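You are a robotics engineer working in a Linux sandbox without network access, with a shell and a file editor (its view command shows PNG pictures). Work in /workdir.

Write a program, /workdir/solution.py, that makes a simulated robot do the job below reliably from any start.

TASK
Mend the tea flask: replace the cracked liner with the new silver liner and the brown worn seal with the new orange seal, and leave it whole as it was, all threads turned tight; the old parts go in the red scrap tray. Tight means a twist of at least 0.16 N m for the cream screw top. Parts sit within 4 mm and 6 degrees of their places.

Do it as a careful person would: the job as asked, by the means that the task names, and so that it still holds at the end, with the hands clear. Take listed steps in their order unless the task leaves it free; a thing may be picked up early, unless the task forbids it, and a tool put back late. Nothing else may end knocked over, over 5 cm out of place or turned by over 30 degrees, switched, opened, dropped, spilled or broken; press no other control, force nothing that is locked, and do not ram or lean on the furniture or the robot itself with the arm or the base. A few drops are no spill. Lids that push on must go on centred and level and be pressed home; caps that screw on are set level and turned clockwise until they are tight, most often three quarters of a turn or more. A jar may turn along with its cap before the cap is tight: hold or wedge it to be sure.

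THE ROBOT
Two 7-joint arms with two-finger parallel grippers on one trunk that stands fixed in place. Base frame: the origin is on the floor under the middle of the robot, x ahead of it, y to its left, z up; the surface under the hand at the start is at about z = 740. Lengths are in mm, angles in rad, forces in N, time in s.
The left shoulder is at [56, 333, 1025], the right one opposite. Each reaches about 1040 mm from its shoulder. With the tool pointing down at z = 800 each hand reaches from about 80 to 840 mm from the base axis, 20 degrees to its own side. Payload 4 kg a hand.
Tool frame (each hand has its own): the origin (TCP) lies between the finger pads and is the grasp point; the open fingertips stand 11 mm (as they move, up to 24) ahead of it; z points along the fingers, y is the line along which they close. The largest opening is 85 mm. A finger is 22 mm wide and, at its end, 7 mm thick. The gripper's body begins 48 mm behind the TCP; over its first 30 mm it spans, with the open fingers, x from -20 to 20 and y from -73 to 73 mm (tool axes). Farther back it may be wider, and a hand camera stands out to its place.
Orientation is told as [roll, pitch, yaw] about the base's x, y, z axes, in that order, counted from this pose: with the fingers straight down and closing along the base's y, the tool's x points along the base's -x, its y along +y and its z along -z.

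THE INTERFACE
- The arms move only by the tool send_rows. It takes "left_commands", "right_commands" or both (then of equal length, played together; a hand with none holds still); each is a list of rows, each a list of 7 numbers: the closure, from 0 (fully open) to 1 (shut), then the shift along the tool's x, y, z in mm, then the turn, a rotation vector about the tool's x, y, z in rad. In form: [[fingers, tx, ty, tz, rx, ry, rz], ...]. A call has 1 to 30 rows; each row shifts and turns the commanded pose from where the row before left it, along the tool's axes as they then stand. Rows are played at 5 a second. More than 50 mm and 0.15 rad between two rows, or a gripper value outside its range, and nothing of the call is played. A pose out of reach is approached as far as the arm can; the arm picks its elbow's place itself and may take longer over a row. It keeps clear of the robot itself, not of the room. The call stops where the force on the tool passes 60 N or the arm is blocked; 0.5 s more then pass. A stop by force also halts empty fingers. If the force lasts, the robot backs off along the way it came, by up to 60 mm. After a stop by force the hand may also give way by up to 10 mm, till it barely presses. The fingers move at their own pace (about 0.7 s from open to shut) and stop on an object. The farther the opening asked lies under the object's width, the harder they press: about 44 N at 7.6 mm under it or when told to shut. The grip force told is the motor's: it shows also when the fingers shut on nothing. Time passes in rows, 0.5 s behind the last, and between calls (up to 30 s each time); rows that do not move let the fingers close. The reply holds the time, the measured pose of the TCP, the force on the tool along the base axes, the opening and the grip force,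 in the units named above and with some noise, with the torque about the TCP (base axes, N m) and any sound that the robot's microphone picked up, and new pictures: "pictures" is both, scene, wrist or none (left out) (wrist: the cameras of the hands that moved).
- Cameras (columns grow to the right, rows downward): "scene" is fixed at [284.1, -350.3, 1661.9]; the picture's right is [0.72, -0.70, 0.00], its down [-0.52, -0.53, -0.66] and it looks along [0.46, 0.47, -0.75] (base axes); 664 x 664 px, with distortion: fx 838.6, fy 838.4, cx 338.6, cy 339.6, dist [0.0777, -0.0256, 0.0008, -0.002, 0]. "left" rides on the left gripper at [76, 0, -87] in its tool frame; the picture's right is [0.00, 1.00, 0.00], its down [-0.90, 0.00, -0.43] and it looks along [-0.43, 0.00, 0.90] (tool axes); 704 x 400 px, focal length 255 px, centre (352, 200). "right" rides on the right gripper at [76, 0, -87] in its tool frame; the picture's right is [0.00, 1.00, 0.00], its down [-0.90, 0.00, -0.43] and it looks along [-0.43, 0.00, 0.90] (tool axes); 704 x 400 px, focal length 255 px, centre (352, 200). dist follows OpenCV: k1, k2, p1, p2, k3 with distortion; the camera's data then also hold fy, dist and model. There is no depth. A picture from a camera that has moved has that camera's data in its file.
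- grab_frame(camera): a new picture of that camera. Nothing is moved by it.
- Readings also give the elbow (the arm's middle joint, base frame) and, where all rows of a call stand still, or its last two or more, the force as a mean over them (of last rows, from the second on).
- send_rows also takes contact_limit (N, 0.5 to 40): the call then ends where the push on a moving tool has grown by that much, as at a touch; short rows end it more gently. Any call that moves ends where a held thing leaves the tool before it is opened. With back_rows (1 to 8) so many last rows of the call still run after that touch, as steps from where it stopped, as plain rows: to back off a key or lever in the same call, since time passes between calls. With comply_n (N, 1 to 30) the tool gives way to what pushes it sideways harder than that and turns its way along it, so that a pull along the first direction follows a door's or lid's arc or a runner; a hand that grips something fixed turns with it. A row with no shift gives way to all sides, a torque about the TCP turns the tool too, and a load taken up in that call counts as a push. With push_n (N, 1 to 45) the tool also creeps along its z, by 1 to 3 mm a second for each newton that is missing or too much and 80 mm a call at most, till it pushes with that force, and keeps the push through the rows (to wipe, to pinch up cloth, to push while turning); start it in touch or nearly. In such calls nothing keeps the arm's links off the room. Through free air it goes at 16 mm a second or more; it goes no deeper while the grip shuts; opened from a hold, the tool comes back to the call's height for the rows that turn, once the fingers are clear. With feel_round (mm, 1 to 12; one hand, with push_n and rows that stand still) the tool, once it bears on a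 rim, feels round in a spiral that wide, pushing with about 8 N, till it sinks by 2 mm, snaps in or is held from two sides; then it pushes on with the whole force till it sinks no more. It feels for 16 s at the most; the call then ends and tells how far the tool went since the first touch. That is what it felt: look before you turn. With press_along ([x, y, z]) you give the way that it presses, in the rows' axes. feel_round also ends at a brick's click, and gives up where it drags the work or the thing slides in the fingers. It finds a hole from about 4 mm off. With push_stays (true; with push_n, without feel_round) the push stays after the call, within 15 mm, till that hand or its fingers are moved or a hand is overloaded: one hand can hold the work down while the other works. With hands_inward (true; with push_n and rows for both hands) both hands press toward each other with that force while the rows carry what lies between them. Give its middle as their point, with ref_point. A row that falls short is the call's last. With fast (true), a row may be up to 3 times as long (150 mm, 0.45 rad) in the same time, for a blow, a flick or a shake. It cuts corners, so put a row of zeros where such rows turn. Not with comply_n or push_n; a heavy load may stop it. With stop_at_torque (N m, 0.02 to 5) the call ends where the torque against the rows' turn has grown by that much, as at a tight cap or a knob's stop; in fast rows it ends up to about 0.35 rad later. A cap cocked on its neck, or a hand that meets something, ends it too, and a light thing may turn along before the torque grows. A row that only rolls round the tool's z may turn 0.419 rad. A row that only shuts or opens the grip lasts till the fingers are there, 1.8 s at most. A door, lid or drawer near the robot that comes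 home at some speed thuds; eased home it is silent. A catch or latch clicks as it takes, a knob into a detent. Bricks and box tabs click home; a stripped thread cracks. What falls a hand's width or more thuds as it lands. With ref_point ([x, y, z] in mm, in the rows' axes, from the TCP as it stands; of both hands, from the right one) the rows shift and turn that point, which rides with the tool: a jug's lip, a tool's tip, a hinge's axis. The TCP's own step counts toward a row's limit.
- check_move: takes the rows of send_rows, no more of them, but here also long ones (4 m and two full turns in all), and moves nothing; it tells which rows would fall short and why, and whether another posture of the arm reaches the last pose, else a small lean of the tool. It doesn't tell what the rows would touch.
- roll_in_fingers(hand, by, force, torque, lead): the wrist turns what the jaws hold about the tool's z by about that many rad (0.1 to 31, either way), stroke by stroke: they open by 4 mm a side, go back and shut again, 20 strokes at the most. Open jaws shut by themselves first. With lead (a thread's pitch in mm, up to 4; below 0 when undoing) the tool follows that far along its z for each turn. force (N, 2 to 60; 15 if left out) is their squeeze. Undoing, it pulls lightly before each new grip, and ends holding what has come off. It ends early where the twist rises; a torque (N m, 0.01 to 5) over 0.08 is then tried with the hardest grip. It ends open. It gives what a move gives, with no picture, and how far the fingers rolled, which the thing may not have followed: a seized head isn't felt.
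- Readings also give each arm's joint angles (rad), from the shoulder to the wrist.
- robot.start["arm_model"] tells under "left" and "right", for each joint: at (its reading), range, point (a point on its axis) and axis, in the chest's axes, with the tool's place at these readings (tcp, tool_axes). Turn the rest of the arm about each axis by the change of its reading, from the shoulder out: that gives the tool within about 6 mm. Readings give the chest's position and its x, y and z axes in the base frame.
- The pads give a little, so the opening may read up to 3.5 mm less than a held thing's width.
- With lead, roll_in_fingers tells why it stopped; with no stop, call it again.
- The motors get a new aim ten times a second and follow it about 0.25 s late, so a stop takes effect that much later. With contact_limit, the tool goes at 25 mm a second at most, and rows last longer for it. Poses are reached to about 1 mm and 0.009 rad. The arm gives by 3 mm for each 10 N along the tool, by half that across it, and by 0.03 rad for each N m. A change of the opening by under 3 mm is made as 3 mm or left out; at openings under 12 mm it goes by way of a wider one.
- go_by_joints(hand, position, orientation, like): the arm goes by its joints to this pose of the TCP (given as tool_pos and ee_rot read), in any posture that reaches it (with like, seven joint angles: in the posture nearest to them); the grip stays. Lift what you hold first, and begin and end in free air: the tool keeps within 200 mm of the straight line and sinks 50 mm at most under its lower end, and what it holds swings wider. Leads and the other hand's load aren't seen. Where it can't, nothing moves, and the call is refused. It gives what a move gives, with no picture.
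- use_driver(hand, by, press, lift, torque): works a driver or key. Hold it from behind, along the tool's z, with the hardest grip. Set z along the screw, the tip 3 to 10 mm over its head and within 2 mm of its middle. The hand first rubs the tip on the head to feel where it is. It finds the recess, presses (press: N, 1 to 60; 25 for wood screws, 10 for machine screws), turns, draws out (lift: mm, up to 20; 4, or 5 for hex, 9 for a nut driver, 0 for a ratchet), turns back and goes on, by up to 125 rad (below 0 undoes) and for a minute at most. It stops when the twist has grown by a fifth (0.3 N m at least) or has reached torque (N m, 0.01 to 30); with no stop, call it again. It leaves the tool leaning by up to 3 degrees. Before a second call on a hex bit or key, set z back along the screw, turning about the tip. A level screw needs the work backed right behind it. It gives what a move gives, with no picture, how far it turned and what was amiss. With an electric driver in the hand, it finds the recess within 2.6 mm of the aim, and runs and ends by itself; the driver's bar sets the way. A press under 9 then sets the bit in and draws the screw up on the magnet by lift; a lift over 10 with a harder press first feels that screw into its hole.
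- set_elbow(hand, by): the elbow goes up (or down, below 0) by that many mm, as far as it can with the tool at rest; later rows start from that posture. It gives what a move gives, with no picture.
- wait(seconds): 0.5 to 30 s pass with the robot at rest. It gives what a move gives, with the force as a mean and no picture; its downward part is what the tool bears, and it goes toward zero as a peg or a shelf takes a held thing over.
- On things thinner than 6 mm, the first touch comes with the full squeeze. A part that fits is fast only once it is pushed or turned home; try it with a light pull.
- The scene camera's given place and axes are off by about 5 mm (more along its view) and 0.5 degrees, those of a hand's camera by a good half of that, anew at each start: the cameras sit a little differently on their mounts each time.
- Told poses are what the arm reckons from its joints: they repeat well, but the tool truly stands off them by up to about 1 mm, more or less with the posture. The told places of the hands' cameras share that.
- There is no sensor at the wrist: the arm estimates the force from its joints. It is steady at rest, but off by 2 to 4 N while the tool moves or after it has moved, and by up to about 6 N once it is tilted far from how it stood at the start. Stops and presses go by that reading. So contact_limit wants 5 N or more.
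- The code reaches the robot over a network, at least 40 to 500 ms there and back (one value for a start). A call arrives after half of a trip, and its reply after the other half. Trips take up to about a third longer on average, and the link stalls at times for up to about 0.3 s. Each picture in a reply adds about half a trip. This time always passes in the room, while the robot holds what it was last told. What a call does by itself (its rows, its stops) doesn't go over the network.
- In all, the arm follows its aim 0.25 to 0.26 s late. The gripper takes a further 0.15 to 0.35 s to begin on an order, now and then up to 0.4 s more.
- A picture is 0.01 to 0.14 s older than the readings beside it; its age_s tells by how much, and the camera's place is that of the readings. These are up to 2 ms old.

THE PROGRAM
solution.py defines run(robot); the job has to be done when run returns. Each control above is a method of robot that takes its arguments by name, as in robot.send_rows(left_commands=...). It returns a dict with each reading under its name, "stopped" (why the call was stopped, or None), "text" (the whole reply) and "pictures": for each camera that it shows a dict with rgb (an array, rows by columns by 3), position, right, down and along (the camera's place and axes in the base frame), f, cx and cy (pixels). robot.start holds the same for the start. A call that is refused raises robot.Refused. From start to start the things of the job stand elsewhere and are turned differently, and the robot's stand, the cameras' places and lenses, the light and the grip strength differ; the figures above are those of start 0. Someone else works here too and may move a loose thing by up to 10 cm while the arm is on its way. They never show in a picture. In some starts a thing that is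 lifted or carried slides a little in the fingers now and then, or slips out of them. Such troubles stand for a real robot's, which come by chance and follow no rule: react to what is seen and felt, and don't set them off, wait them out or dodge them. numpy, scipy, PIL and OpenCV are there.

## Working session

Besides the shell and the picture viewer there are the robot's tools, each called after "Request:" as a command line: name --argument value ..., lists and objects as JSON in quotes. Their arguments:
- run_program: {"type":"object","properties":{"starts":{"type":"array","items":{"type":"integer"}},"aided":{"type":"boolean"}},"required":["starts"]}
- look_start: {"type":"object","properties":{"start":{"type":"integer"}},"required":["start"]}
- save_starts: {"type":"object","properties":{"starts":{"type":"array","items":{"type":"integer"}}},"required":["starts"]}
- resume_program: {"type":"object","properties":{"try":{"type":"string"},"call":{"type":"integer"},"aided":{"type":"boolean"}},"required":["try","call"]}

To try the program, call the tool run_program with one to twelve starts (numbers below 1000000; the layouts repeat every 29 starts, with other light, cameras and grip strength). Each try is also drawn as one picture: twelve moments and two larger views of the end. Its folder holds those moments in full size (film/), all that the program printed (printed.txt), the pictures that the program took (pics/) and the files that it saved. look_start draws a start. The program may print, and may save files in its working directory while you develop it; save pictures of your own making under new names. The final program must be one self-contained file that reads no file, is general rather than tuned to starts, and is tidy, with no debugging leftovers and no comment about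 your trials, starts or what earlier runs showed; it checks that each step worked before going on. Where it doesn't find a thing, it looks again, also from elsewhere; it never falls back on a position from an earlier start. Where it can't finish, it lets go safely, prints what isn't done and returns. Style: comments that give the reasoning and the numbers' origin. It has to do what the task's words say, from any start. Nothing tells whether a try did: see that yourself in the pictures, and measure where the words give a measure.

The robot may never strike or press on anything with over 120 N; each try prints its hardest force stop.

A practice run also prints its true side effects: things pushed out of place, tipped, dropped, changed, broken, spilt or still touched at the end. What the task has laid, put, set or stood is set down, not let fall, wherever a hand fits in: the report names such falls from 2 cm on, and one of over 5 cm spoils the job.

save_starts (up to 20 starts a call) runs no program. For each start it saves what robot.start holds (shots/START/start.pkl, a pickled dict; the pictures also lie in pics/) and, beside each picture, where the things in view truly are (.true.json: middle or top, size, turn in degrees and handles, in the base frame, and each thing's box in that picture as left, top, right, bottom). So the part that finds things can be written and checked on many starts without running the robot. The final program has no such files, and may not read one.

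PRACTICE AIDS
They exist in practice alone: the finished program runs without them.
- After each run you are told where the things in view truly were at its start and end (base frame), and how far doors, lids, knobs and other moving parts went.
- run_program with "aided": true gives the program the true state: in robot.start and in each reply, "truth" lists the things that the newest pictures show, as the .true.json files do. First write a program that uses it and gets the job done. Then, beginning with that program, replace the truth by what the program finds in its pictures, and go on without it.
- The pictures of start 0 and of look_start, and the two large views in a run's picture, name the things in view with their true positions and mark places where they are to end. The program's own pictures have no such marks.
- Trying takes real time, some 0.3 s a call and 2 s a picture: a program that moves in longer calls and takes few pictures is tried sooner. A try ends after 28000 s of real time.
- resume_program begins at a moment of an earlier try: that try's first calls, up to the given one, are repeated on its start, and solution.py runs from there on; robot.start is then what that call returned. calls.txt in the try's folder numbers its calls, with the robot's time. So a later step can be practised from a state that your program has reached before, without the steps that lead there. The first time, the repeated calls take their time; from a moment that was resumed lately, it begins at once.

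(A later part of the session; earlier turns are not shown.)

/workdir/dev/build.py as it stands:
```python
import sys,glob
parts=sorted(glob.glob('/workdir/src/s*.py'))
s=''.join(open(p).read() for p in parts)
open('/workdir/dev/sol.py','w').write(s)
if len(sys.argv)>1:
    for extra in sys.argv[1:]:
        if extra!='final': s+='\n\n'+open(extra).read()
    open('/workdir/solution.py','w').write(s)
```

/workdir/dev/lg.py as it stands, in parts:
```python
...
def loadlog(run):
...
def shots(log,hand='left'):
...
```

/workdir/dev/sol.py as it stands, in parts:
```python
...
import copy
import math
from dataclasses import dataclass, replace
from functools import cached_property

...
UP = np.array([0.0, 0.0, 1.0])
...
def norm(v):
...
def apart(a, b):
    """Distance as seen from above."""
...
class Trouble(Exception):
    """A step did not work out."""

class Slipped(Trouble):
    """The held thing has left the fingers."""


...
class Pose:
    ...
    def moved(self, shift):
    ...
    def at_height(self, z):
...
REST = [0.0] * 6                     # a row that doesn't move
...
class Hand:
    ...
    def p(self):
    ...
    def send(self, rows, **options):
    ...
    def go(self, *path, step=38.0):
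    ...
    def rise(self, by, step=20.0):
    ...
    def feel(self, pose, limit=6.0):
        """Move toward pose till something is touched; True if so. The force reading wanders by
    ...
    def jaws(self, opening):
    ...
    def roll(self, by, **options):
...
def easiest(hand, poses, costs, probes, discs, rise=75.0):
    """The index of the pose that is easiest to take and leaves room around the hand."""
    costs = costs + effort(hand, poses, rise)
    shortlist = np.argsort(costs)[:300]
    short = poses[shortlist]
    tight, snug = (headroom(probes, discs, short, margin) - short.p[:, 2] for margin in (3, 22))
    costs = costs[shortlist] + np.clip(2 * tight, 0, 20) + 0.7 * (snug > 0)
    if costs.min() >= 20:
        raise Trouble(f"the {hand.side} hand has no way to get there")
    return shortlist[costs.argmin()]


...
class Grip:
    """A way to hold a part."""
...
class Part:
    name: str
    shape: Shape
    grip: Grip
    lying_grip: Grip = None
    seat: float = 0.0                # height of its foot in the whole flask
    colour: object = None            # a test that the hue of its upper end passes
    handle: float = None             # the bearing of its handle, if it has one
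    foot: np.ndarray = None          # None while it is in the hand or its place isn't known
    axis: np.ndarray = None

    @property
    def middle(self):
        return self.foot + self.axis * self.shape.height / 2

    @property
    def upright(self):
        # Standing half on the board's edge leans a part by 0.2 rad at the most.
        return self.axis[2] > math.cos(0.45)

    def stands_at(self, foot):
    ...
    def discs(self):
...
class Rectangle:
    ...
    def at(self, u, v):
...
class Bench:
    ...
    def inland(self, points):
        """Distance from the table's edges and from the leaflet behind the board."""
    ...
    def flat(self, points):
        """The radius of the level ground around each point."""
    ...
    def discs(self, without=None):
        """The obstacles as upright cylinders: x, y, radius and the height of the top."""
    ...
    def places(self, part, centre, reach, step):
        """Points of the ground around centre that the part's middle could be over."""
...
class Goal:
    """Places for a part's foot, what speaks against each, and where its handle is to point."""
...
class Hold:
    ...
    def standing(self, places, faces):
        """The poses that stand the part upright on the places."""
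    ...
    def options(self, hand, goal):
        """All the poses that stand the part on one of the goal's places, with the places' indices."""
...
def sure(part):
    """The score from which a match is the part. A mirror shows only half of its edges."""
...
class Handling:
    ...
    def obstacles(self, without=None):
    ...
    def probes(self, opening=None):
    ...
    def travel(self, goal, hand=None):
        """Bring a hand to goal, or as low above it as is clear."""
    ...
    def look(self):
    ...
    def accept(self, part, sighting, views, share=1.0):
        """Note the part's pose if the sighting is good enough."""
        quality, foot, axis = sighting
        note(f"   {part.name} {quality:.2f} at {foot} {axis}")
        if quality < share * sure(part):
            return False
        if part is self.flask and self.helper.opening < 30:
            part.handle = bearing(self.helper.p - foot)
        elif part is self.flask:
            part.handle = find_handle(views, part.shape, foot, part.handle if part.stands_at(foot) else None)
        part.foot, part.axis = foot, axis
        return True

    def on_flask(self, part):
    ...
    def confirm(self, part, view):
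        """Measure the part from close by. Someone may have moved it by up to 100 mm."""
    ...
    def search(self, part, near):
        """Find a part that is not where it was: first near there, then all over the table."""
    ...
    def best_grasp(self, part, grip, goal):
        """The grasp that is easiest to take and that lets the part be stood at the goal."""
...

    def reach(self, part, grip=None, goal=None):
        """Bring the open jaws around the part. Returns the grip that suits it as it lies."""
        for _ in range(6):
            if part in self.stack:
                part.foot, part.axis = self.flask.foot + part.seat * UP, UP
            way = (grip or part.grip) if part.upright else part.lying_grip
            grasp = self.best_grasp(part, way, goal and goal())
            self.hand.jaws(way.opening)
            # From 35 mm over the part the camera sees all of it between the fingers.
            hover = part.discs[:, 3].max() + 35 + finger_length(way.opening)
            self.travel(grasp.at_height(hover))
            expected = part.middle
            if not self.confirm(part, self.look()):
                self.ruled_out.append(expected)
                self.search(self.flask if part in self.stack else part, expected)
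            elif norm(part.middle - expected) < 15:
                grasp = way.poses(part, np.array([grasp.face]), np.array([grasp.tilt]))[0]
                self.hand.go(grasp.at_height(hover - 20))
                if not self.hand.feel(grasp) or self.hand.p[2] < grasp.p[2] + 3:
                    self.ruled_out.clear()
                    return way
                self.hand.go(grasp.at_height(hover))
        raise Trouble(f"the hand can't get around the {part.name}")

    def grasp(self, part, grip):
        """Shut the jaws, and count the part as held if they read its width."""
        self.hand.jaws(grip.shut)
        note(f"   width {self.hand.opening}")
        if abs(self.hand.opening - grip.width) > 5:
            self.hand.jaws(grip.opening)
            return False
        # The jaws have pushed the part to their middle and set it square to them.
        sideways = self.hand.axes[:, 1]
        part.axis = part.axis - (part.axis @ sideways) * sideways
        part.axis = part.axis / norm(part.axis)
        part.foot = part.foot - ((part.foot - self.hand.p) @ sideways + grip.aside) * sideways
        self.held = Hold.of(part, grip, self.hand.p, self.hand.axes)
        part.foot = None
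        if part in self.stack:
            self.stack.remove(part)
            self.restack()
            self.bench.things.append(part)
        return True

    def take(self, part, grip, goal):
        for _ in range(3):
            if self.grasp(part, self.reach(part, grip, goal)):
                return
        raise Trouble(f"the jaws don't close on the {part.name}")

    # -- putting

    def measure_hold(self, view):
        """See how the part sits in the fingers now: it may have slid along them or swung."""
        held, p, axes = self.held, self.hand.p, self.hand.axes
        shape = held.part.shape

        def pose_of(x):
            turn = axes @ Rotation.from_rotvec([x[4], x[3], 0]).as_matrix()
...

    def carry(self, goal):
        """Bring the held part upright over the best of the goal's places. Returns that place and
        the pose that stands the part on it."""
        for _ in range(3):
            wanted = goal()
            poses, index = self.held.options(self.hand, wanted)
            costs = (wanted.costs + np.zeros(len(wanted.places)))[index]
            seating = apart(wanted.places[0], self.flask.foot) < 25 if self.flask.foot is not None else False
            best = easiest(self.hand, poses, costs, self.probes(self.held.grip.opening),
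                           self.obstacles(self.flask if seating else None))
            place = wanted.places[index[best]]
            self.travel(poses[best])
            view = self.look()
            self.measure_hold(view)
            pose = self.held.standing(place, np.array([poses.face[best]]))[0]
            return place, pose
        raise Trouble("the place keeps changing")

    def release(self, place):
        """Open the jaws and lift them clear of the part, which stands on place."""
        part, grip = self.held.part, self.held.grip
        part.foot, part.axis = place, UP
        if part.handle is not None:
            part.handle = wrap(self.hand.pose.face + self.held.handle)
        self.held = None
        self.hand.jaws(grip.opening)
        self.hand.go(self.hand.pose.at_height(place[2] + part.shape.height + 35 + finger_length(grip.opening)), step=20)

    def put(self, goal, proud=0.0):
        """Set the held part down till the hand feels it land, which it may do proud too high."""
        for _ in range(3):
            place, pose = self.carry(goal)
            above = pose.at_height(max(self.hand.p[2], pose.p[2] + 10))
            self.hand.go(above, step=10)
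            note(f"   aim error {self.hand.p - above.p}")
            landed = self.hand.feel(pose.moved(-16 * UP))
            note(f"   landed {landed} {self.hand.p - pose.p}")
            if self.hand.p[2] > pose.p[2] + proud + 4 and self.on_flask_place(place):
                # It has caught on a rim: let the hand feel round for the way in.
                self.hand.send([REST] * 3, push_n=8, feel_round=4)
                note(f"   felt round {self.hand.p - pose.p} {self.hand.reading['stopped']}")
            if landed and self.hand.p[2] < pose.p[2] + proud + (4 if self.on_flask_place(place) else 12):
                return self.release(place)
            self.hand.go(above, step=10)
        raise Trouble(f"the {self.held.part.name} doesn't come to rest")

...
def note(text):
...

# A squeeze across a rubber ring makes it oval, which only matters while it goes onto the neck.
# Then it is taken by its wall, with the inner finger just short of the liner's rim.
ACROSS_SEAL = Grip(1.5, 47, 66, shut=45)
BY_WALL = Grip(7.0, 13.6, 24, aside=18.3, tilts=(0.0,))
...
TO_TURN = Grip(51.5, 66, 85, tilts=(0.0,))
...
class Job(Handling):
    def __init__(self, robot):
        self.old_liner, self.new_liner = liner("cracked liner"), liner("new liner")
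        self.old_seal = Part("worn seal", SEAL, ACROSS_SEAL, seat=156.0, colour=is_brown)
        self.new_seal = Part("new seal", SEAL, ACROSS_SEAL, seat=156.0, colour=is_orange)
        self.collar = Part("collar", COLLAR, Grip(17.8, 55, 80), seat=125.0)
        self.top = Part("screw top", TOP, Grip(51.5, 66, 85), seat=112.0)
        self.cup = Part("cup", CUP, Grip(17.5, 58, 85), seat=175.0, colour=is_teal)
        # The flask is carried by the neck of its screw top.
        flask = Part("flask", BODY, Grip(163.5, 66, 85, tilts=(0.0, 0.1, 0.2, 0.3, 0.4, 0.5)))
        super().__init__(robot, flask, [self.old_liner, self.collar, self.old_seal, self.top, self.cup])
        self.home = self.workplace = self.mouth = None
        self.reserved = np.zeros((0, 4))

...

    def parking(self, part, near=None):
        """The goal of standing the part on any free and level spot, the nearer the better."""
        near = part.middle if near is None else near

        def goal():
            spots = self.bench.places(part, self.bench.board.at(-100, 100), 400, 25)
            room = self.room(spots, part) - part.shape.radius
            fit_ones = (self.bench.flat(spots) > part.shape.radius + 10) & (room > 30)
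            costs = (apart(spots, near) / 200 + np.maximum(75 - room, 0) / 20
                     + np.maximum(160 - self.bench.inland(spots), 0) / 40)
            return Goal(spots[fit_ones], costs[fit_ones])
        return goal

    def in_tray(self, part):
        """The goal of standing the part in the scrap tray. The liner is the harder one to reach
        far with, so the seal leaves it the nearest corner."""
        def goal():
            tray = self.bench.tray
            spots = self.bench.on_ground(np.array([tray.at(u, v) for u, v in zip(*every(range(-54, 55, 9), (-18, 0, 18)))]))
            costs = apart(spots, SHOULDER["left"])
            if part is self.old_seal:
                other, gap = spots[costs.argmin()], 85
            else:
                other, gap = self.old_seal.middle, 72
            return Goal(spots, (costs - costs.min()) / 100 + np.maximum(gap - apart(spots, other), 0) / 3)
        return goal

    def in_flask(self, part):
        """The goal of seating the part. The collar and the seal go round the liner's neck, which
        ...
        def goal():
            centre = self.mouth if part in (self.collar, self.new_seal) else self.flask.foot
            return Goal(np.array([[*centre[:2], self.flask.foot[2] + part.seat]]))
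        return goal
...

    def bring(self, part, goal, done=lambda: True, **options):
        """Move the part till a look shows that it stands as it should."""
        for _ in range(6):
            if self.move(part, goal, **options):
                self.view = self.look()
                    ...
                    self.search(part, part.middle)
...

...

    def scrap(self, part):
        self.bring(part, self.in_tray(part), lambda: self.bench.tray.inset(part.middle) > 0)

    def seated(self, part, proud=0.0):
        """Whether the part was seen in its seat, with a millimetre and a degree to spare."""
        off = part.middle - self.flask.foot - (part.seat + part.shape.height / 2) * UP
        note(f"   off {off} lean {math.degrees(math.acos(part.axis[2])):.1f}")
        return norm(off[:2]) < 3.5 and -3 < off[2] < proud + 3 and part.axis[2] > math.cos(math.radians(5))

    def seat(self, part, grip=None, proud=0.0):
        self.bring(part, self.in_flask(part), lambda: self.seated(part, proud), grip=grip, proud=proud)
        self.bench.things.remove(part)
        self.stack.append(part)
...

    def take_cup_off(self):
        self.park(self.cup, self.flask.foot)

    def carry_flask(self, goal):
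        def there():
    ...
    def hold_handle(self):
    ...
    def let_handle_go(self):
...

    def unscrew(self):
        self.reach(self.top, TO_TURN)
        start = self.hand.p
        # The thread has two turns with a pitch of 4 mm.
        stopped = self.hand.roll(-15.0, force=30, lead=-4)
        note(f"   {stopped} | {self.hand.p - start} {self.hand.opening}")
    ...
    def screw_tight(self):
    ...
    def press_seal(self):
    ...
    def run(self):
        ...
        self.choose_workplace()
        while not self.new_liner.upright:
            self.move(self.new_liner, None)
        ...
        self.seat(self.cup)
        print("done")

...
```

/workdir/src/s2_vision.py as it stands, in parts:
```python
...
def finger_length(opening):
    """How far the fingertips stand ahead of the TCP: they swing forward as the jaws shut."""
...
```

View /tmp/m.png

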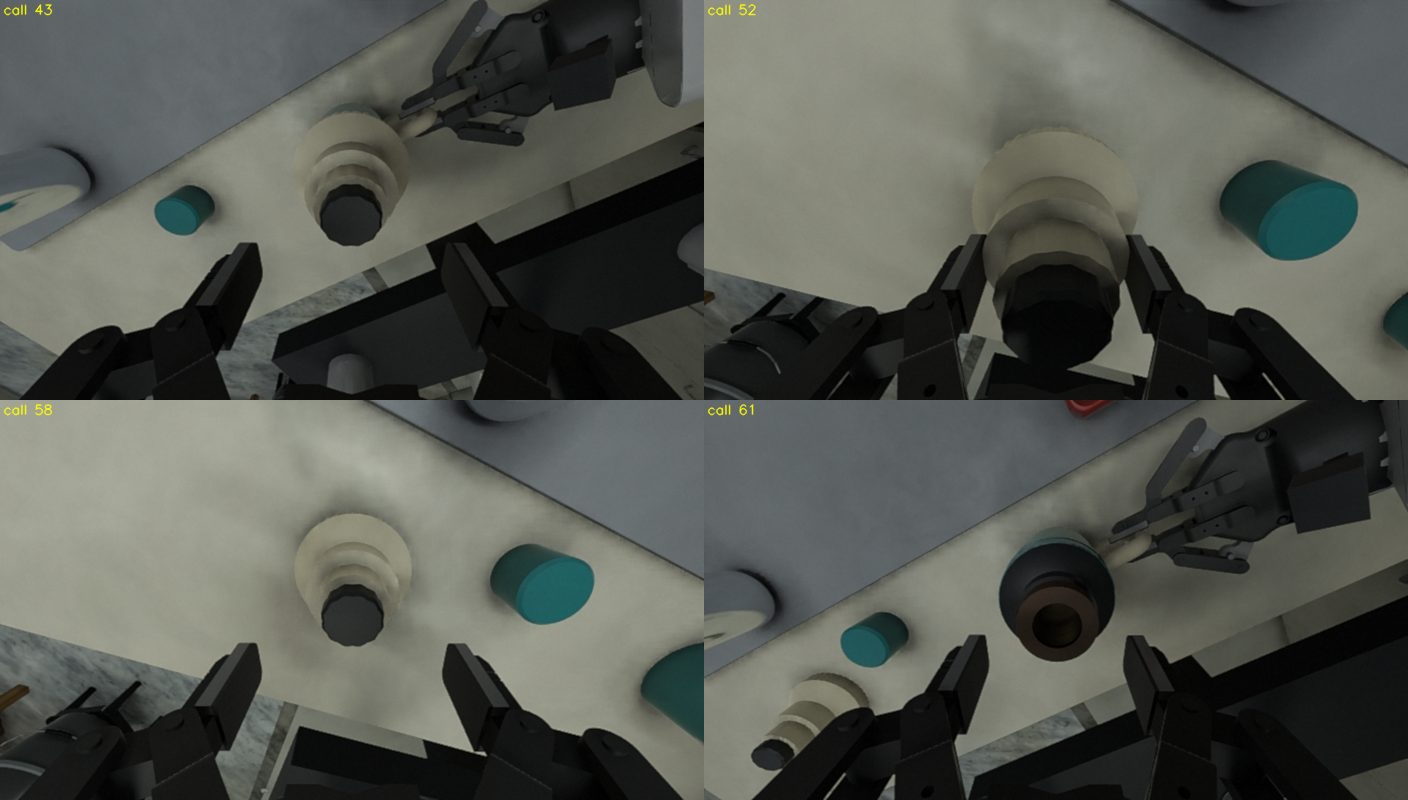

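```bash
cd /workdir; cat > dev/ed.py <<'E'
def sub(f,a,b):
    f='/workdir/src/'+[x for x in __import__('os').listdir('/workdir/src') if x.startswith(f)][0]
    s=open(f).read(); assert s.count(a)==1,(f,a[:60],s.count(a)); open(f,'w').write(s.replace(a,b))
def cut(f,a,z,b):
    "replace from the start of a up to (not including) z"
    f='/workdir/src/'+[x for x in __import__('os').listdir('/workdir/src') if x.startswith(f)][0]
    s=open(f).read(); assert s.count(a)==1,(f,a[:60],s.count(a)); i=s.index(a); j=s.index(z,i+1) if z else len(s)
    open(f,'w').write(s[:i]+b+s[j:])
E
python3 - <<'E'
import sys; sys.path.insert(0,'/workdir/dev')
from ed import *
sub('s1','''class Slipped(Trouble):''','''class NoWay(Trouble):
    """No pose of the hand does what is wanted."""


class Slipped(Trouble):''')
sub('s3','raise Trouble(f"the {hand.side} hand has no way','raise NoWay(f"the {hand.side} hand has no way')
sub('s4','''    lying_grip: Grip = None
''','''    lying_grip: Grip = None
    flask_grip: Grip = None          # needed instead to take it off the flask or to put it on
''')
sub('s5','''    handle: float = None


@dataclass(frozen=True)
class Hold''','''    handle: float = None
    on_flask: bool = False


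@dataclass(frozen=True)
class Hold''')
sub('s5','''        if quality < share * sure(part):
''','''        if quality < (0.65 if foot is not None and part.stands_at(foot) else share) * sure(part):
''')
sub('s5','''"""Note the part's pose if the sighting is good enough."""''','''"""Note the part's pose if the sighting is good enough. Less will do where it is expected."""''')
cut('s5','    def reach(self','    def grasp(self','''    def plan(self, part, goal):
        """The grip, the grasp and the goal of the part's next trip. If it lies on its side, or no
        one grasp serves both ends, it is first stood on a free spot."""
        if part.upright:
            wanted = goal()
            grip = (wanted.on_flask or self.on_flask(part)) and part.flask_grip or part.grip
            with suppress(NoWay):
                return grip, self.best_grasp(part, grip, wanted), goal
        grip = (self.on_flask(part) and part.flask_grip or part.grip) if part.upright else part.lying_grip
        goal = self.parking(part)
        return grip, self.best_grasp(part, grip, goal()), goal

    def reach(self, part, plan):
        """Bring the open jaws around the part as plan() says. Returns its grip and its goal."""
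        for _ in range(6):
            if part in self.stack:
                part.foot, part.axis = self.flask.foot + part.seat * UP, UP
            grip, grasp, goal = plan()
            self.hand.jaws(grip.opening)
            # From 35 mm over the part the camera sees all of it between the fingers.
            hover = part.discs[:, 3].max() + 35 + finger_length(grip.opening)
            self.travel(grasp.at_height(hover))
            expected = part.middle
            if not self.confirm(part, self.look()):
                self.ruled_out.append(expected)
                self.search(self.flask if part in self.stack else part, expected)
            elif norm(part.middle - expected) < 15:
                grasp = grip.poses(part, np.array([grasp.face]), np.array([grasp.tilt]))[0]
                self.hand.go(grasp.at_height(hover - 20))
                if not self.hand.feel(grasp) or self.hand.p[2] < grasp.p[2] + 3:
                    self.ruled_out.clear()
                    return grip, goal
                self.hand.go(grasp.at_height(hover))
        raise Trouble(f"the hand can't get around the {part.name}")

''')
cut('s5','    def take(self','    # -- putting','''    def take(self, part, goal):
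        """Get the part into the hand. Returns the goal that this grasp is good for."""
        for _ in range(3):
            grip, next_goal = self.reach(part, lambda: self.plan(part, goal))
            if self.grasp(part, grip):
                return next_goal
        raise Trouble(f"the jaws don't close on the {part.name}")

''')
cut('s5','    def carry(self','    def release(self','''    def carry(self, goal):
        """Bring the held part upright over the best of the goal's places. Returns that place and
        the pose that stands the part on it."""
        poses, index = self.held.options(self.hand, goal)
        costs = (goal.costs + np.zeros(len(goal.places)))[index]
        best = easiest(self.hand, poses, costs, self.probes(self.held.grip.opening),
                       self.obstacles(self.flask if goal.on_flask else None))
        place = goal.places[index[best]]
        self.travel(poses[best])
        self.measure_hold(self.look())
        return place, self.held.standing(place, np.array([poses.face[best]]))[0]

''')
cut('s5','    def put(self',None,'''    def put(self, goal):
        """Set the held part down till the hand feels it land."""
        part = self.held.part
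        for _ in range(3):
            wanted = goal()
            place, pose = self.carry(wanted)
            above = pose.at_height(max(self.hand.p[2], pose.p[2] + 10))
            self.hand.go(above, step=10)
            landed = self.hand.feel(pose.moved(-16 * UP))
            note(f"   landed {landed} {self.hand.p - pose.p}")
            highest = pose.p[2] + (part.proud + 4 if wanted.on_flask else 12)
            if wanted.on_flask and self.hand.p[2] > highest:
                # It has caught on a rim: let the hand feel round for the way in.
                self.hand.send([REST] * 3, push_n=8, feel_round=4)
                note(f"   felt round {self.hand.p - pose.p} {self.hand.reading['stopped']}")
            if landed and self.hand.p[2] < highest:
                return self.release(place)
            self.hand.go(above, step=10)
        raise Trouble(f"the {part.name} doesn't come to rest")

    def move(self, part, goal):
        """Take the part and put it down at the goal, or on the way there. False if it slipped: it
        has then been found again, for another go."""
        try:
            if not self.held:
                goal = self.take(part, goal)
            self.hand.rise(20, step=7)
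            self.put(goal)
            return True
        except Slipped:
            print(f"the {part.name} has slipped out of the fingers")
            self.held = None
            self.search(part, self.hand.p)
            return False
''')
sub('s1','import math\n','import math\nfrom contextlib import suppress\n')
sub('s4','''    colour: object = None ''','''    proud: float = 0.0               # how far over that seat it stands till it is pressed or screwed
    colour: object = None ''')
sub('s6','''ACROSS_SEAL, seat=156.0, colour=is_brown)''','''ACROSS_SEAL, flask_grip=BY_WALL, seat=156.0, colour=is_brown)''')
sub('s6','''ACROSS_SEAL, seat=156.0, colour=is_orange)''','''ACROSS_SEAL, flask_grip=BY_WALL, seat=156.0, proud=3.0, colour=is_orange)''')
sub('s6','''Grip(51.5, 66, 85), seat=112.0)''','''Grip(51.5, 66, 85), seat=112.0, proud=8.0)''')
sub('s6','''# A squeeze across a rubber ring makes it oval, which only matters while it goes onto the neck.
# Then it is taken by its wall, with the inner finger just short of the liner's rim.''','''# A squeeze across a rubber ring makes it oval, so that it would bind on the liner's neck. There it
# is held by its wall instead.''')
cut('s6','    def parking(self','    def in_tray','''    def parking(self, part):
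        """The goal of standing the part on a free and level spot, best beside the workplace."""
        def goal():
            spots = self.bench.places(part, self.bench.board.at(-100, 100), 400, 25)
            room = self.room(spots, part) - part.shape.radius
            fit_ones = (self.bench.flat(spots) > part.shape.radius + 10) & (room > 30)
            costs = (apart(spots, self.workplace.places[0] + (30, 200, 0)) / 200 + np.maximum(75 - room, 0) / 20
                     + np.maximum(160 - self.bench.inland(spots), 0) / 40)
            return Goal(spots[fit_ones], costs[fit_ones])
        return goal

''')
sub('s6','''self.flask.foot[2] + part.seat]]))''','''self.flask.foot[2] + part.seat]]), on_flask=True)''')
cut('s6','    def bring(self','    def scrap','''    def bring(self, part, goal, done):
        """Move the part till a look shows that it stands as it should."""
        for _ in range(7):
            if self.move(part, goal):
                self.view = self.look()
                if not self.confirm(part, self.view):
                    self.search(part, part.middle)
            if done():
                return
        raise Trouble(f"the {part.name} didn't stay where it was put")

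    def park(self, part):
        self.bring(part, self.parking(part), lambda: part.upright and not self.on_flask(part))

''')
cut('s6','    def seated(self','        self.bench.things.remove(part)','''    def seated(self, part, proud=0.0):
        """Whether the part was seen in its seat, with a millimetre and a degree to spare."""
        off = part.middle - self.flask.foot - (part.seat + part.shape.height / 2) * UP
        note(f"   off {off} lean {math.degrees(math.acos(part.axis[2])):.1f}")
        return norm(off[:2]) < 3.5 and -3 < off[2] < proud + 3 and part.axis[2] > math.cos(math.radians(5))

    def seat(self, part):
        self.bring(part, self.in_flask(part), lambda: self.seated(part, part.proud))
''')
cut('s6','    def take_cup_off','    def carry_flask','')
sub('s6','''    def unscrew(self):
        self.reach(self.top, TO_TURN)
''','''    def reach_to_turn(self):
        self.reach(self.top, lambda: (TO_TURN, self.best_grasp(self.top, TO_TURN, None), None))

    def unscrew(self):
        self.reach_to_turn()
''')
sub('s6','''        self.reach(self.top, TO_TURN)
''','''        self.reach_to_turn()
''')
sub('s6','roll(-15.0','roll(-19.0')
cut('s6','        while not self.new_liner.upright','        print("done")','''        if not self.new_liner.upright:
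            self.park(self.new_liner)
        self.park(self.cup)
        self.home = Goal(self.flask.foot[None], handle=self.flask.handle)
        self.carry_flask(self.workplace)
        self.hold_handle()
        self.unscrew()
        self.park(self.top)
        self.scrap(self.old_seal)
        self.park(self.collar)
        self.scrap(self.old_liner)
        self.seat(self.new_liner)
        self.seat(self.collar)
        self.seat(self.new_seal)
        self.press_seal()
        self.seat(self.top)
        self.screw_tight()
        self.let_handle_go()
        self.carry_flask(self.home)
        self.seat(self.cup)
''')
E
sed -i 's/    except Exception: _tb.print_exc(file=__import__(.sys.).stdout)/    except Exception as e: print("CRASH",repr(e)," < ".join("%s:%d"%(f.name,f.lineno) for f in _tb.extract_tb(e.__traceback__)[::-1]))/' dev/rec.py; tail -5 dev/rec.py
python3 dev/build.py dev/rec.py; python3 -c "import sys; sys.path.insert(0,'dev'); import sol"
```

```text
    global REC
    REC=_Rec(robot)
    try: _run(REC)
    except Exception as e: print("CRASH",repr(e)," < ".join("%s:%d"%(f.name,f.lineno) for f in _tb.extract_tb(e.__traceback__)[::-1]))
    finally: _pk.dump(REC.log,open('log.pkl','wb'))
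```

Request:
run_program --starts '[0,2,3]' --aided true

```text
start 0: the program ran to its end; ended at 197 s after 65 calls; force stops 0; side effects: fl old seal is still touched; fl jacket is still touched; picture: runs/029_start0/film.png
truly, at the start (base frame, mm): teal tea flask middle [668.0, 236.0, 811.0], turned -89.0 degrees; new silver liner middle [636.0, 442.0, 829.0], turned 170.0 degrees; new orange seal middle [703.0, 546.0, 756.0], turned -133.0 degrees; teal flask cup middle [668.0, 260.0, 947.0], turned -89.0 degrees; cream screw top middle [668.0, 260.0, 903.0], turned -89.0 degrees; scrap top [699.0, -73.0, 753.0], turned -92.0 degrees
truly, at the end (base frame, mm): teal tea flask middle [480.0, 65.0, 802.0], turned -90.0 degrees; new silver liner middle [636.0, 442.0, 829.0], turned 170.0 degrees; black collar middle [480.0, 89.0, 879.0], turned -90.0 degrees; new orange seal middle [703.0, 546.0, 756.0], turned -133.0 degrees; teal flask cup middle [490.0, 284.0, 763.0], turned -86.0 degrees; cream screw top middle [439.0, 435.0, 782.0], turned 134.0 degrees; black stopper middle [439.0, 435.0, 822.0], turned 134.0 degrees; cracked liner middle [480.0, 89.0, 826.0], turned -90.0 degrees; brown worn seal middle [481.0, 89.0, 924.0], turned -90.0 degrees; scrap top [699.0, -73.0, 753.0], turned -92.0 degrees; red scrap tray middle [699.0, -73.0, 764.0], turned -92.0 degrees; grey painted board middle [712.0, 231.0, 744.0], turned -92.0 degrees
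   flask 0.77 at [667.2 260.3 750. ] [-0.  0.  1.]
   new seal 0.71 at [701.9 546.  749.1] [-0.  0.  1.]
   new liner 0.48 at [636.7 442.9 749.6] [-0. -0.  1.]
   workplace [480.2  88.7 740. ] -1.57
   flask 0.72 at [667.9 260.7 749.4] [-0. -0.  1.]
   cup 0.84 at [667.  260.4 924.4] [0. 0. 1.]
   width 57.2
   in hand 0.84 [ 0.2  0.2 -0.9] [ 0.3 -0. ]
   landed True [0.1 0.2 0.8]
   cup 0.79 at [489.5 284.6 740.1] [-0.  0.  1.]
   flask 0.65 at [667.8 261.  749.5] [-0. -0.  1.]
   width 66.0
   in hand 0.56 [ 0.2  0.6 -0.5] [-0.1  0.2]
   landed True [ 0.  -0.2  1. ]
   flask 0.60 at [480.2  89.1 740.3] [0. 0. 1.]
   flask 0.57 at [480.3  89.3 740.3] [ 0. -0.  1.]
   screw top 0.58 at [480.7  89.2 852.9] [-0. -0.  1.]
   None | [-0.2  0.3  9.9] 80.9
   width 66.0
   [49 169s] left hand out of reach, approached as far as the arm can: row 1
   in hand 0.49 [-0.2  0.   1.7] [-0.1 -0.4]
   landed True [ 0.6 -0.5  1.4]
   screw top 0.53 at [439.2 435.6 740.4] [-0. -0.  1.]
   flask 0.73 at [479.8  89.5 740.3] [0. 0. 1.]
   worn seal 0.74 at [480.1  89.4 896.8] [ 0. -0.  1.]
   width 14.0
CRASH NoWay('the left hand has no way to get there') easiest:621 < carry:1185 < put:1207 < move:1229 < bring:1371 < scrap:1383 < run:1467 < run:1484 < run:1515

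start 2: the program ran to its end; ended at 396 s after 184 calls; force stops 0; side effects: fl jacket is still touched; picture: runs/029_start2/film.png
truly, at the start (base frame, mm): teal tea flask middle [685.0, 347.0, 811.0], turned -100.0 degrees; new silver liner middle [555.0, 404.0, 829.0], turned 47.0 degrees; new orange seal middle [505.0, 618.0, 756.0], turned -29.0 degrees; teal flask cup middle [689.0, 371.0, 947.0], turned -100.0 degrees; cream screw top middle [689.0, 371.0, 903.0], turned -100.0 degrees; scrap top [634.0, -14.0, 753.0], turned -90.0 degrees; red scrap tray middle [634.0, -14.0, 764.0], turned -90.0 degrees
truly, at the end (base frame, mm): teal tea flask middle [414.0, 23.0, 802.0], turned -90.0 degrees; teal flask cup middle [429.0, 239.0, 763.0], turned -118.0 degrees; cream screw top middle [414.0, 47.0, 903.0], turned 90.0 degrees; black stopper middle [414.0, 47.0, 942.0], turned 90.0 degrees; cracked liner middle [580.0, 2.0, 833.0], turned -84.0 degrees; brown worn seal middle [671.0, 4.0, 760.0], turned -147.0 degrees; scrap top [634.0, -14.0, 753.0], turned -90.0 degrees; red scrap tray middle [634.0, -14.0, 764.0], turned -90.0 degrees; grey painted board middle [631.0, 291.0, 744.0], turned -90.0 degrees
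d out of reach, approached as far as the arm can: row 1
   in hand 0.64 [ 0.7 -0.1 -0.5] [-0.4 -0. ]
   landed True [0.7 0.1 2. ]
   screw top 0.65 at [578.1 188.  749.3] [-0.  0.  1.]
   flask 0.70 at [413.1  46.6 740.5] [ 0. -0.  1.]
   worn seal 0.71 at [413.4  46.5 896.9] [ 0. -0.  1.]
   width 13.5
   in hand 0.63 [ 0.2  0.1 -0.6] [1.  0.5]
   landed True [ 0.3 -0.3  1.6]
   worn seal 0.82 at [671.    4.4 753.4] [-0. -0.  1.]
   flask 0.77 at [413.1  46.  740.7] [0. 0. 1.]
   collar 0.67 at [413.7  46.1 866.1] [0. 0. 1.]
   width 54.9
   in hand 0.78 [-0.2 -0.   0.4] [-0.2  0. ]
   landed True [0.  0.4 0.5]
   collar 0.75 at [378.1 388.  740.5] [0. 0. 1.]
   flask 0.75 at [413.1  45.8 741. ] [0. 0. 1.]
   cracked liner 0.74 at [413.7  45.9 747.3] [0. 0. 1.]
   width 41.7
   in hand 0.68 [-0.1  0.2 -0.3] [-0.1  0. ]
   landed True [0.1 0.3 1.7]
   cracked liner 0.69 at [579.5   2.  753.4] [0. 0. 1.]
   new liner 0.55 at [553.3 403.6 749. ] [0. 0. 1.]
   width 41.7
   in hand 0.68 [ 1.   0.  -1.1] [-0.1 -0.4]
   landed True [-1.1  0.5  0.3]
   flask 0.68 at [413.   46.1 740.9] [0. 0. 1.]
   new liner 0.69 at [412.5  46.  747.8] [0. 0. 1.]
   off [-0.5 -0.1  0.9] lean 0.0
   mouth [-0.5 -0.1  6.9]
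   collar 0.75 at [378.  388.2 740.5] [0. 0. 1.]
   width 54.9
   in hand 0.79 [ 0.3 -0.  -0. ] [-0.1 -0. ]
   landed True [ 0.2 -0.2 -0.2]
   flask 0.61 at [412.9  45.9 740.9] [-0.  0.  1.]
   collar 0.61 at [412.5  45.4 866.3] [ 0. -0.  1.]
   off [-0.4 -0.6  0.4] lean 0.4
   mouth [-0.3 -0.1  6.9]
   new seal 0.94 at [504.4 617.5 749.3] [0. 0. 1.]
   width 14.1
   in hand 0.83 [ 1.3  0.1 -1. ] [0.8 0.7]
   landed True [ 0.6 -0.8  3.2]
   flask 0.57 at [412.8  46.2 740.2] [-0. -0.  1.]
   new seal 0.88 at [412.   44.9 897.6] [-0.  0.  1.]
   off [-0.9 -1.2  1.4] lean 0.2
   pressed [ 0.6 -1.3 -1.5]
   screw top 0.64 at [578.4 188.3 749.4] [-0.  0.  1.]
   width 65.7
   in hand 0.56 [ 0.5  0.3 -0.8] [-0.2 -0.1]
   landed True [ 0.8 -0.1  8.8]
   flask 0.41 at [391.2  65.1 740.1] [-0.  0.  1.]
   screw top 0.21 at [397.6  68.7 853.2] [0. 0. 1.]
   screw top 0.21 at [396.8  66.4 851.9] [ 0.  -0.1  1. ]
   screw top 0.12 at [424.8 176.2 740. ] [-0.  0.  1.]
   screw top 0.21 at [401.4   1.3 740. ] [ 0. -0.  1.]
   [180 387s] left hand out of reach, approached as far as the arm can: row 1
   screw top 0.19 at [541.2 -42.8 752.2] [-0. -0.  1.]
CRASH Trouble('the screw top is nowhere to be seen') search:1073 < bring:1374 < seat:1392 < run:1474 < run:1484 < run:1515

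start 3: the program ran to its end; ended at 77 s after 18 calls; force stops 0; side effects: fl liner is still touched; picture: runs/029_start3/film.png
truly, at the start (base frame, mm): teal tea flask middle [611.0, 104.0, 811.0], turned -40.0 degrees; new silver liner middle [375.0, 359.0, 777.0], turned 90.0 degrees; new orange seal middle [682.0, 299.0, 756.0], turned 4.0 degrees; teal flask cup middle [592.0, 120.0, 947.0], turned -40.0 degrees; cream screw top middle [592.0, 120.0, 903.0], turned -40.0 degrees; scrap top [616.0, -232.0, 753.0], turned -90.0 degrees
truly, at the end (base frame, mm): teal tea flask middle [611.0, 104.0, 811.0], turned -40.0 degrees; new silver liner middle [528.0, 436.0, 855.0], turned -71.0 degrees; new orange seal middle [682.0, 299.0, 756.0], turned 4.0 degrees; teal flask cup middle [592.0, 120.0, 947.0], turned -40.0 degrees; cream screw top middle [592.0, 120.0, 903.0], turned -40.0 degrees; scrap top [616.0, -232.0, 753.0], turned -90.0 degrees; flask leaflet middle [856.0, 351.0, 873.0], turned -90.0 degrees; red scrap tray middle [616.0, -232.0, 764.0], turned -90.0 degrees; grey painted board middle [618.0, 73.0, 744.0], turned -90.0 degrees
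   flask 0.75 at [590.8 121.5 749.9] [ 0. -0.  1.]
   new seal 0.92 at [680.  301.1 749.2] [-0. -0.  1.]
   new liner 0.47 at [453.7 359.2 775. ] [-1.  0.  0.]
   workplace [385.   16.7 740. ] -1.57
   new liner 0.56 at [454.4 358.1 777.4] [-1.  0. -0.]
   width 74.3
   [17 76s] left hand out of reach, approached as far as the arm can: row 24 (row 24: joint 4 at its end (1 is at the shoulder); short by 12.0 mm and 0.07 rad)
   [18 77s] left hand out of reach, approached as far as the arm can: row 1 (row 1: joint 4 at its end (1 is at the shoulder); short by 17.0 mm and 0.122 rad)
CRASH Trouble('the left hand fell short of its aim') go:538 < travel:999 < carry:1188 < put:1207 < move:1229 < bring:1371 < park:1380 < run:1460 < run:1484 < run:1515
```

```bash
cd /workdir; python3 dev/tr.py 029_start3 9 | cut -c1-200; python3 - <<'E'
import sys; sys.path.insert(0,'/workdir/dev')
from lg import *
log=loadlog('029_start2')
print([s[4] for s in shots(log)])
print(log[0][2]['arm_model']['left'])
E
python3 dev/tr.py 029_start2 150 170 | cut -c1-200
```

```text
9 grab_frame
10 60s rows left=30 [368.2 346.3 886.5] f3.02 t0.02 w 85.3 F [ 0.3 -0.9 -1.1] q 0.27 0.26 0.39 2.18 -0.14 0.74 -2.81 
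11 61s rows left=3 [362.5 360.7 863.7] f3.13 t0.01 w 85.3 F [-0.5  1.2 -0.2] q 0.23 0.30 0.41 2.23 -0.19 0.64 -2.82 
12 grab_frame
13 63s rows left=2 [363.  358.7 843.5] f3.13 t0.00 w 85.3 F [-0.3  0.3 -0.5] q 0.20 0.35 0.38 2.26 -0.24 0.57 -2.77 
14 66s rows left=15 contact_limit=6.0 [363.3 357.9 777.8] f3.13 t-0.01 w 85.3 F [-0.3 -0.4  0.5] q 0.08 0.53 0.24 2.33 -0.40 0.31 -2.63 
15 68s rows left=1 [363.3 358.  777.9] f3.13 t-0.01 w 74.3 F [-0.5 -0.6  0.5] q 0.08 0.53 0.24 2.33 -0.40 0.31 -2.63 
16 69s rows left=4 [362.9 358.2 797.8] f3.13 t-0.01 w 74.3 F [ 0.  -0.5 -2.4] q 0.11 0.47 0.27 2.31 -0.33 0.38 -2.70 
17 76s rows left=30 [532.5 439.6 866. ] f0.50 t0.95 w 74.3 F [-2.4  1.6 -1.7] q 0.90 1.27 1.48 2.53 0.67 -1.02 -1.59 
18 77s rows left=10 [533.1 439.1 865.3] f0.49 t0.95 w 74.3 F [-2.   2.3 -1.4] q 0.90 1.27 1.48 2.53 0.66 -1.03 -1.58 
[0, 5, 7, 9, 11, 17, 23, 25, 31, 37, 43, 52, 58, 61, 67, 73, 76, 82, 88, 91, 97, 103, 105, 111, 117, 120, 126, 132, 135, 141, 147, 155, 161, 167, 169, 171, 173, 175, 177, 179, 182, 184]
{'at': [1.30428, -0.22829, 0.95853, 1.50814, 0.1885, 1.76226, 2.81906], 'range': [[-3.05433, 3.05433], [-2.19911, 2.19911], [-3.05433, 3.05433], [0.03491, 2.53073], [-3.05433, 3.05433], [-2.04204, 2.04204], [-3.05433, 3.05433]], 'point': [[60.0, 330.0, -128.4], [65.2, 331.4, 0.0], [58.8, 379.0, 204.9], [44.1, 419.1, 411.0], [236.0, 348.5, 452.0], [334.6, 315.5, 472.2], [334.5, 315.1, 304.7]], 'axis': [[0.0, 0.0, -1.0], [0.9647, 0.2633, 0.0], [-0.0596, 0.2183, 0.9741], [0.3446, 0.9203, -0.1852], [0.9313, -0.3103, 0.1908], [0.3163, 0.9486, -0.0012], [0.0, -0.0013, -1.0]], 'slides': [False, False, False, False, False, False, False], 'tcp': [334.5, 314.9, 162.7], 'tool_axes': [[-1.0, -0.0007, 0.0], [-0.0007, 1.0, -0.0013], [0.0, -0.0013, -1.0]]}
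150 332s rows left=5 contact_limit=15 [412.6  43.8 933.1] f-0.68 t0.00 w 33.9 F [ 0.7  1.  -0.6] q 0.80 0.45 0.17 1.66 -0.09 1.03 0.08 stopped in row 5 (left hand): the force 
151 334s rows left=5 contact_limit=6.0 [412.6  43.6 933.1] f-0.68 t0.00 w 33.9 F [ 1.   2.1 -0.6] q 0.80 0.45 0.17 1.66 -0.09 1.03 0.08 stopped in row 3 (left hand): the force 
152 335s rows left=3 [412.6  44.  973.4] f-0.68 t0.01 w 33.9 F [ 2.   1.4 -4.4] q 0.80 0.41 0.17 1.59 -0.07 1.15 0.07 
153 336s rows left=1 [412.6  43.9 973.3] f-0.68 t0.00 w 85.2 F [ 1.9  1.4 -4.4] q 0.80 0.41 0.17 1.59 -0.07 1.15 0.07 
154 340s rows left=12 [579.  188.1 892.6] f-0.27 t0.01 w 85.2 F [ 1.5  1.4 -1. ] q 0.44 0.68 0.30 1.41 -0.21 1.07 0.16 
155 grab_frame
156 341s rows left=2 [577.5 188.6 872.7] f-0.27 t-0.01 w 85.2 F [ 1.1  1.6 -0.2] q 0.43 0.70 0.29 1.43 -0.22 1.04 0.17 
157 344s rows left=12 contact_limit=6.0 [579.  188.2 818.9] f-0.27 t0.00 w 85.2 F [ 1.4  0.7 -1.4] q 0.42 0.78 0.27 1.49 -0.24 0.90 0.19 
158 346s rows left=1 [578.9 188.2 819. ] f-0.27 t0.00 w 65.7 F [ 1.4  0.7 -1.1] q 0.42 0.78 0.27 1.49 -0.24 0.90 0.19 
159 347s rows left=4 [578.8 188.3 839.6] f-0.27 t0.00 w 65.7 F [ 0.6  2.  -3.2] q 0.42 0.75 0.27 1.47 -0.23 0.95 0.18 
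160 351s rows left=14 [412.7  46.3 994. ] f-0.68 t0.00 w 65.7 F [ 1.7  0.5 -3.2] q 0.79 0.38 0.17 1.55 -0.07 1.21 0.08 
161 grab_frame
162 352s rows left=2 [412.8  46.5 993.5] f-0.67 t0.00 w 65.7 F [ 1.6  1.2 -2.5] q 0.80 0.38 0.18 1.55 -0.07 1.21 0.06 
163 356s rows left=19 contact_limit=6.0 [414.1  46.5 929.9] f-0.67 t0.00 w 65.7 F [ 0.4 -0.1 -0.8] q 0.78 0.45 0.16 1.67 -0.08 1.02 0.08 stopped in row 15 (left hand): the force
164 357s rows left=11 contact_limit=6.0 [414.   46.4 929.9] f-0.67 t0.00 w 65.7 F [ 1.   0.  -1.1] q 0.78 0.45 0.15 1.67 -0.08 1.02 0.08 stopped in row 3 (left hand): the force 
165 358s rows left=1 [414.1  46.4 929.9] f-0.67 t0.00 w 85.2 F [ 1.5  0.4 -1.1] q 0.78 0.45 0.15 1.67 -0.08 1.02 0.08 
166 359s rows left=5 [413.4  46.7 995.2] f-0.67 t0.00 w 85.2 F [ 1.3  0.6 -3. ] q 0.78 0.38 0.15 1.55 -0.06 1.21 0.06 
167 grab_frame
168 361s rows left=5 [ 412.7   46.4 1010.1] f-0.68 t0.20 w 85.2 F [ 3.2  1.2 -2.6] q 0.79 0.24 0.15 1.73 -0.06 0.98 0.06 
169 grab_frame
170 367s rows left=23 [ 542.1  558.4 1112.1] f-0.00 t0.45 w 85.2 F [ 3.4 -0.9 -2. ] q -0.16 0.26 0.56 1.47 -0.46 1.12 0.82 
```

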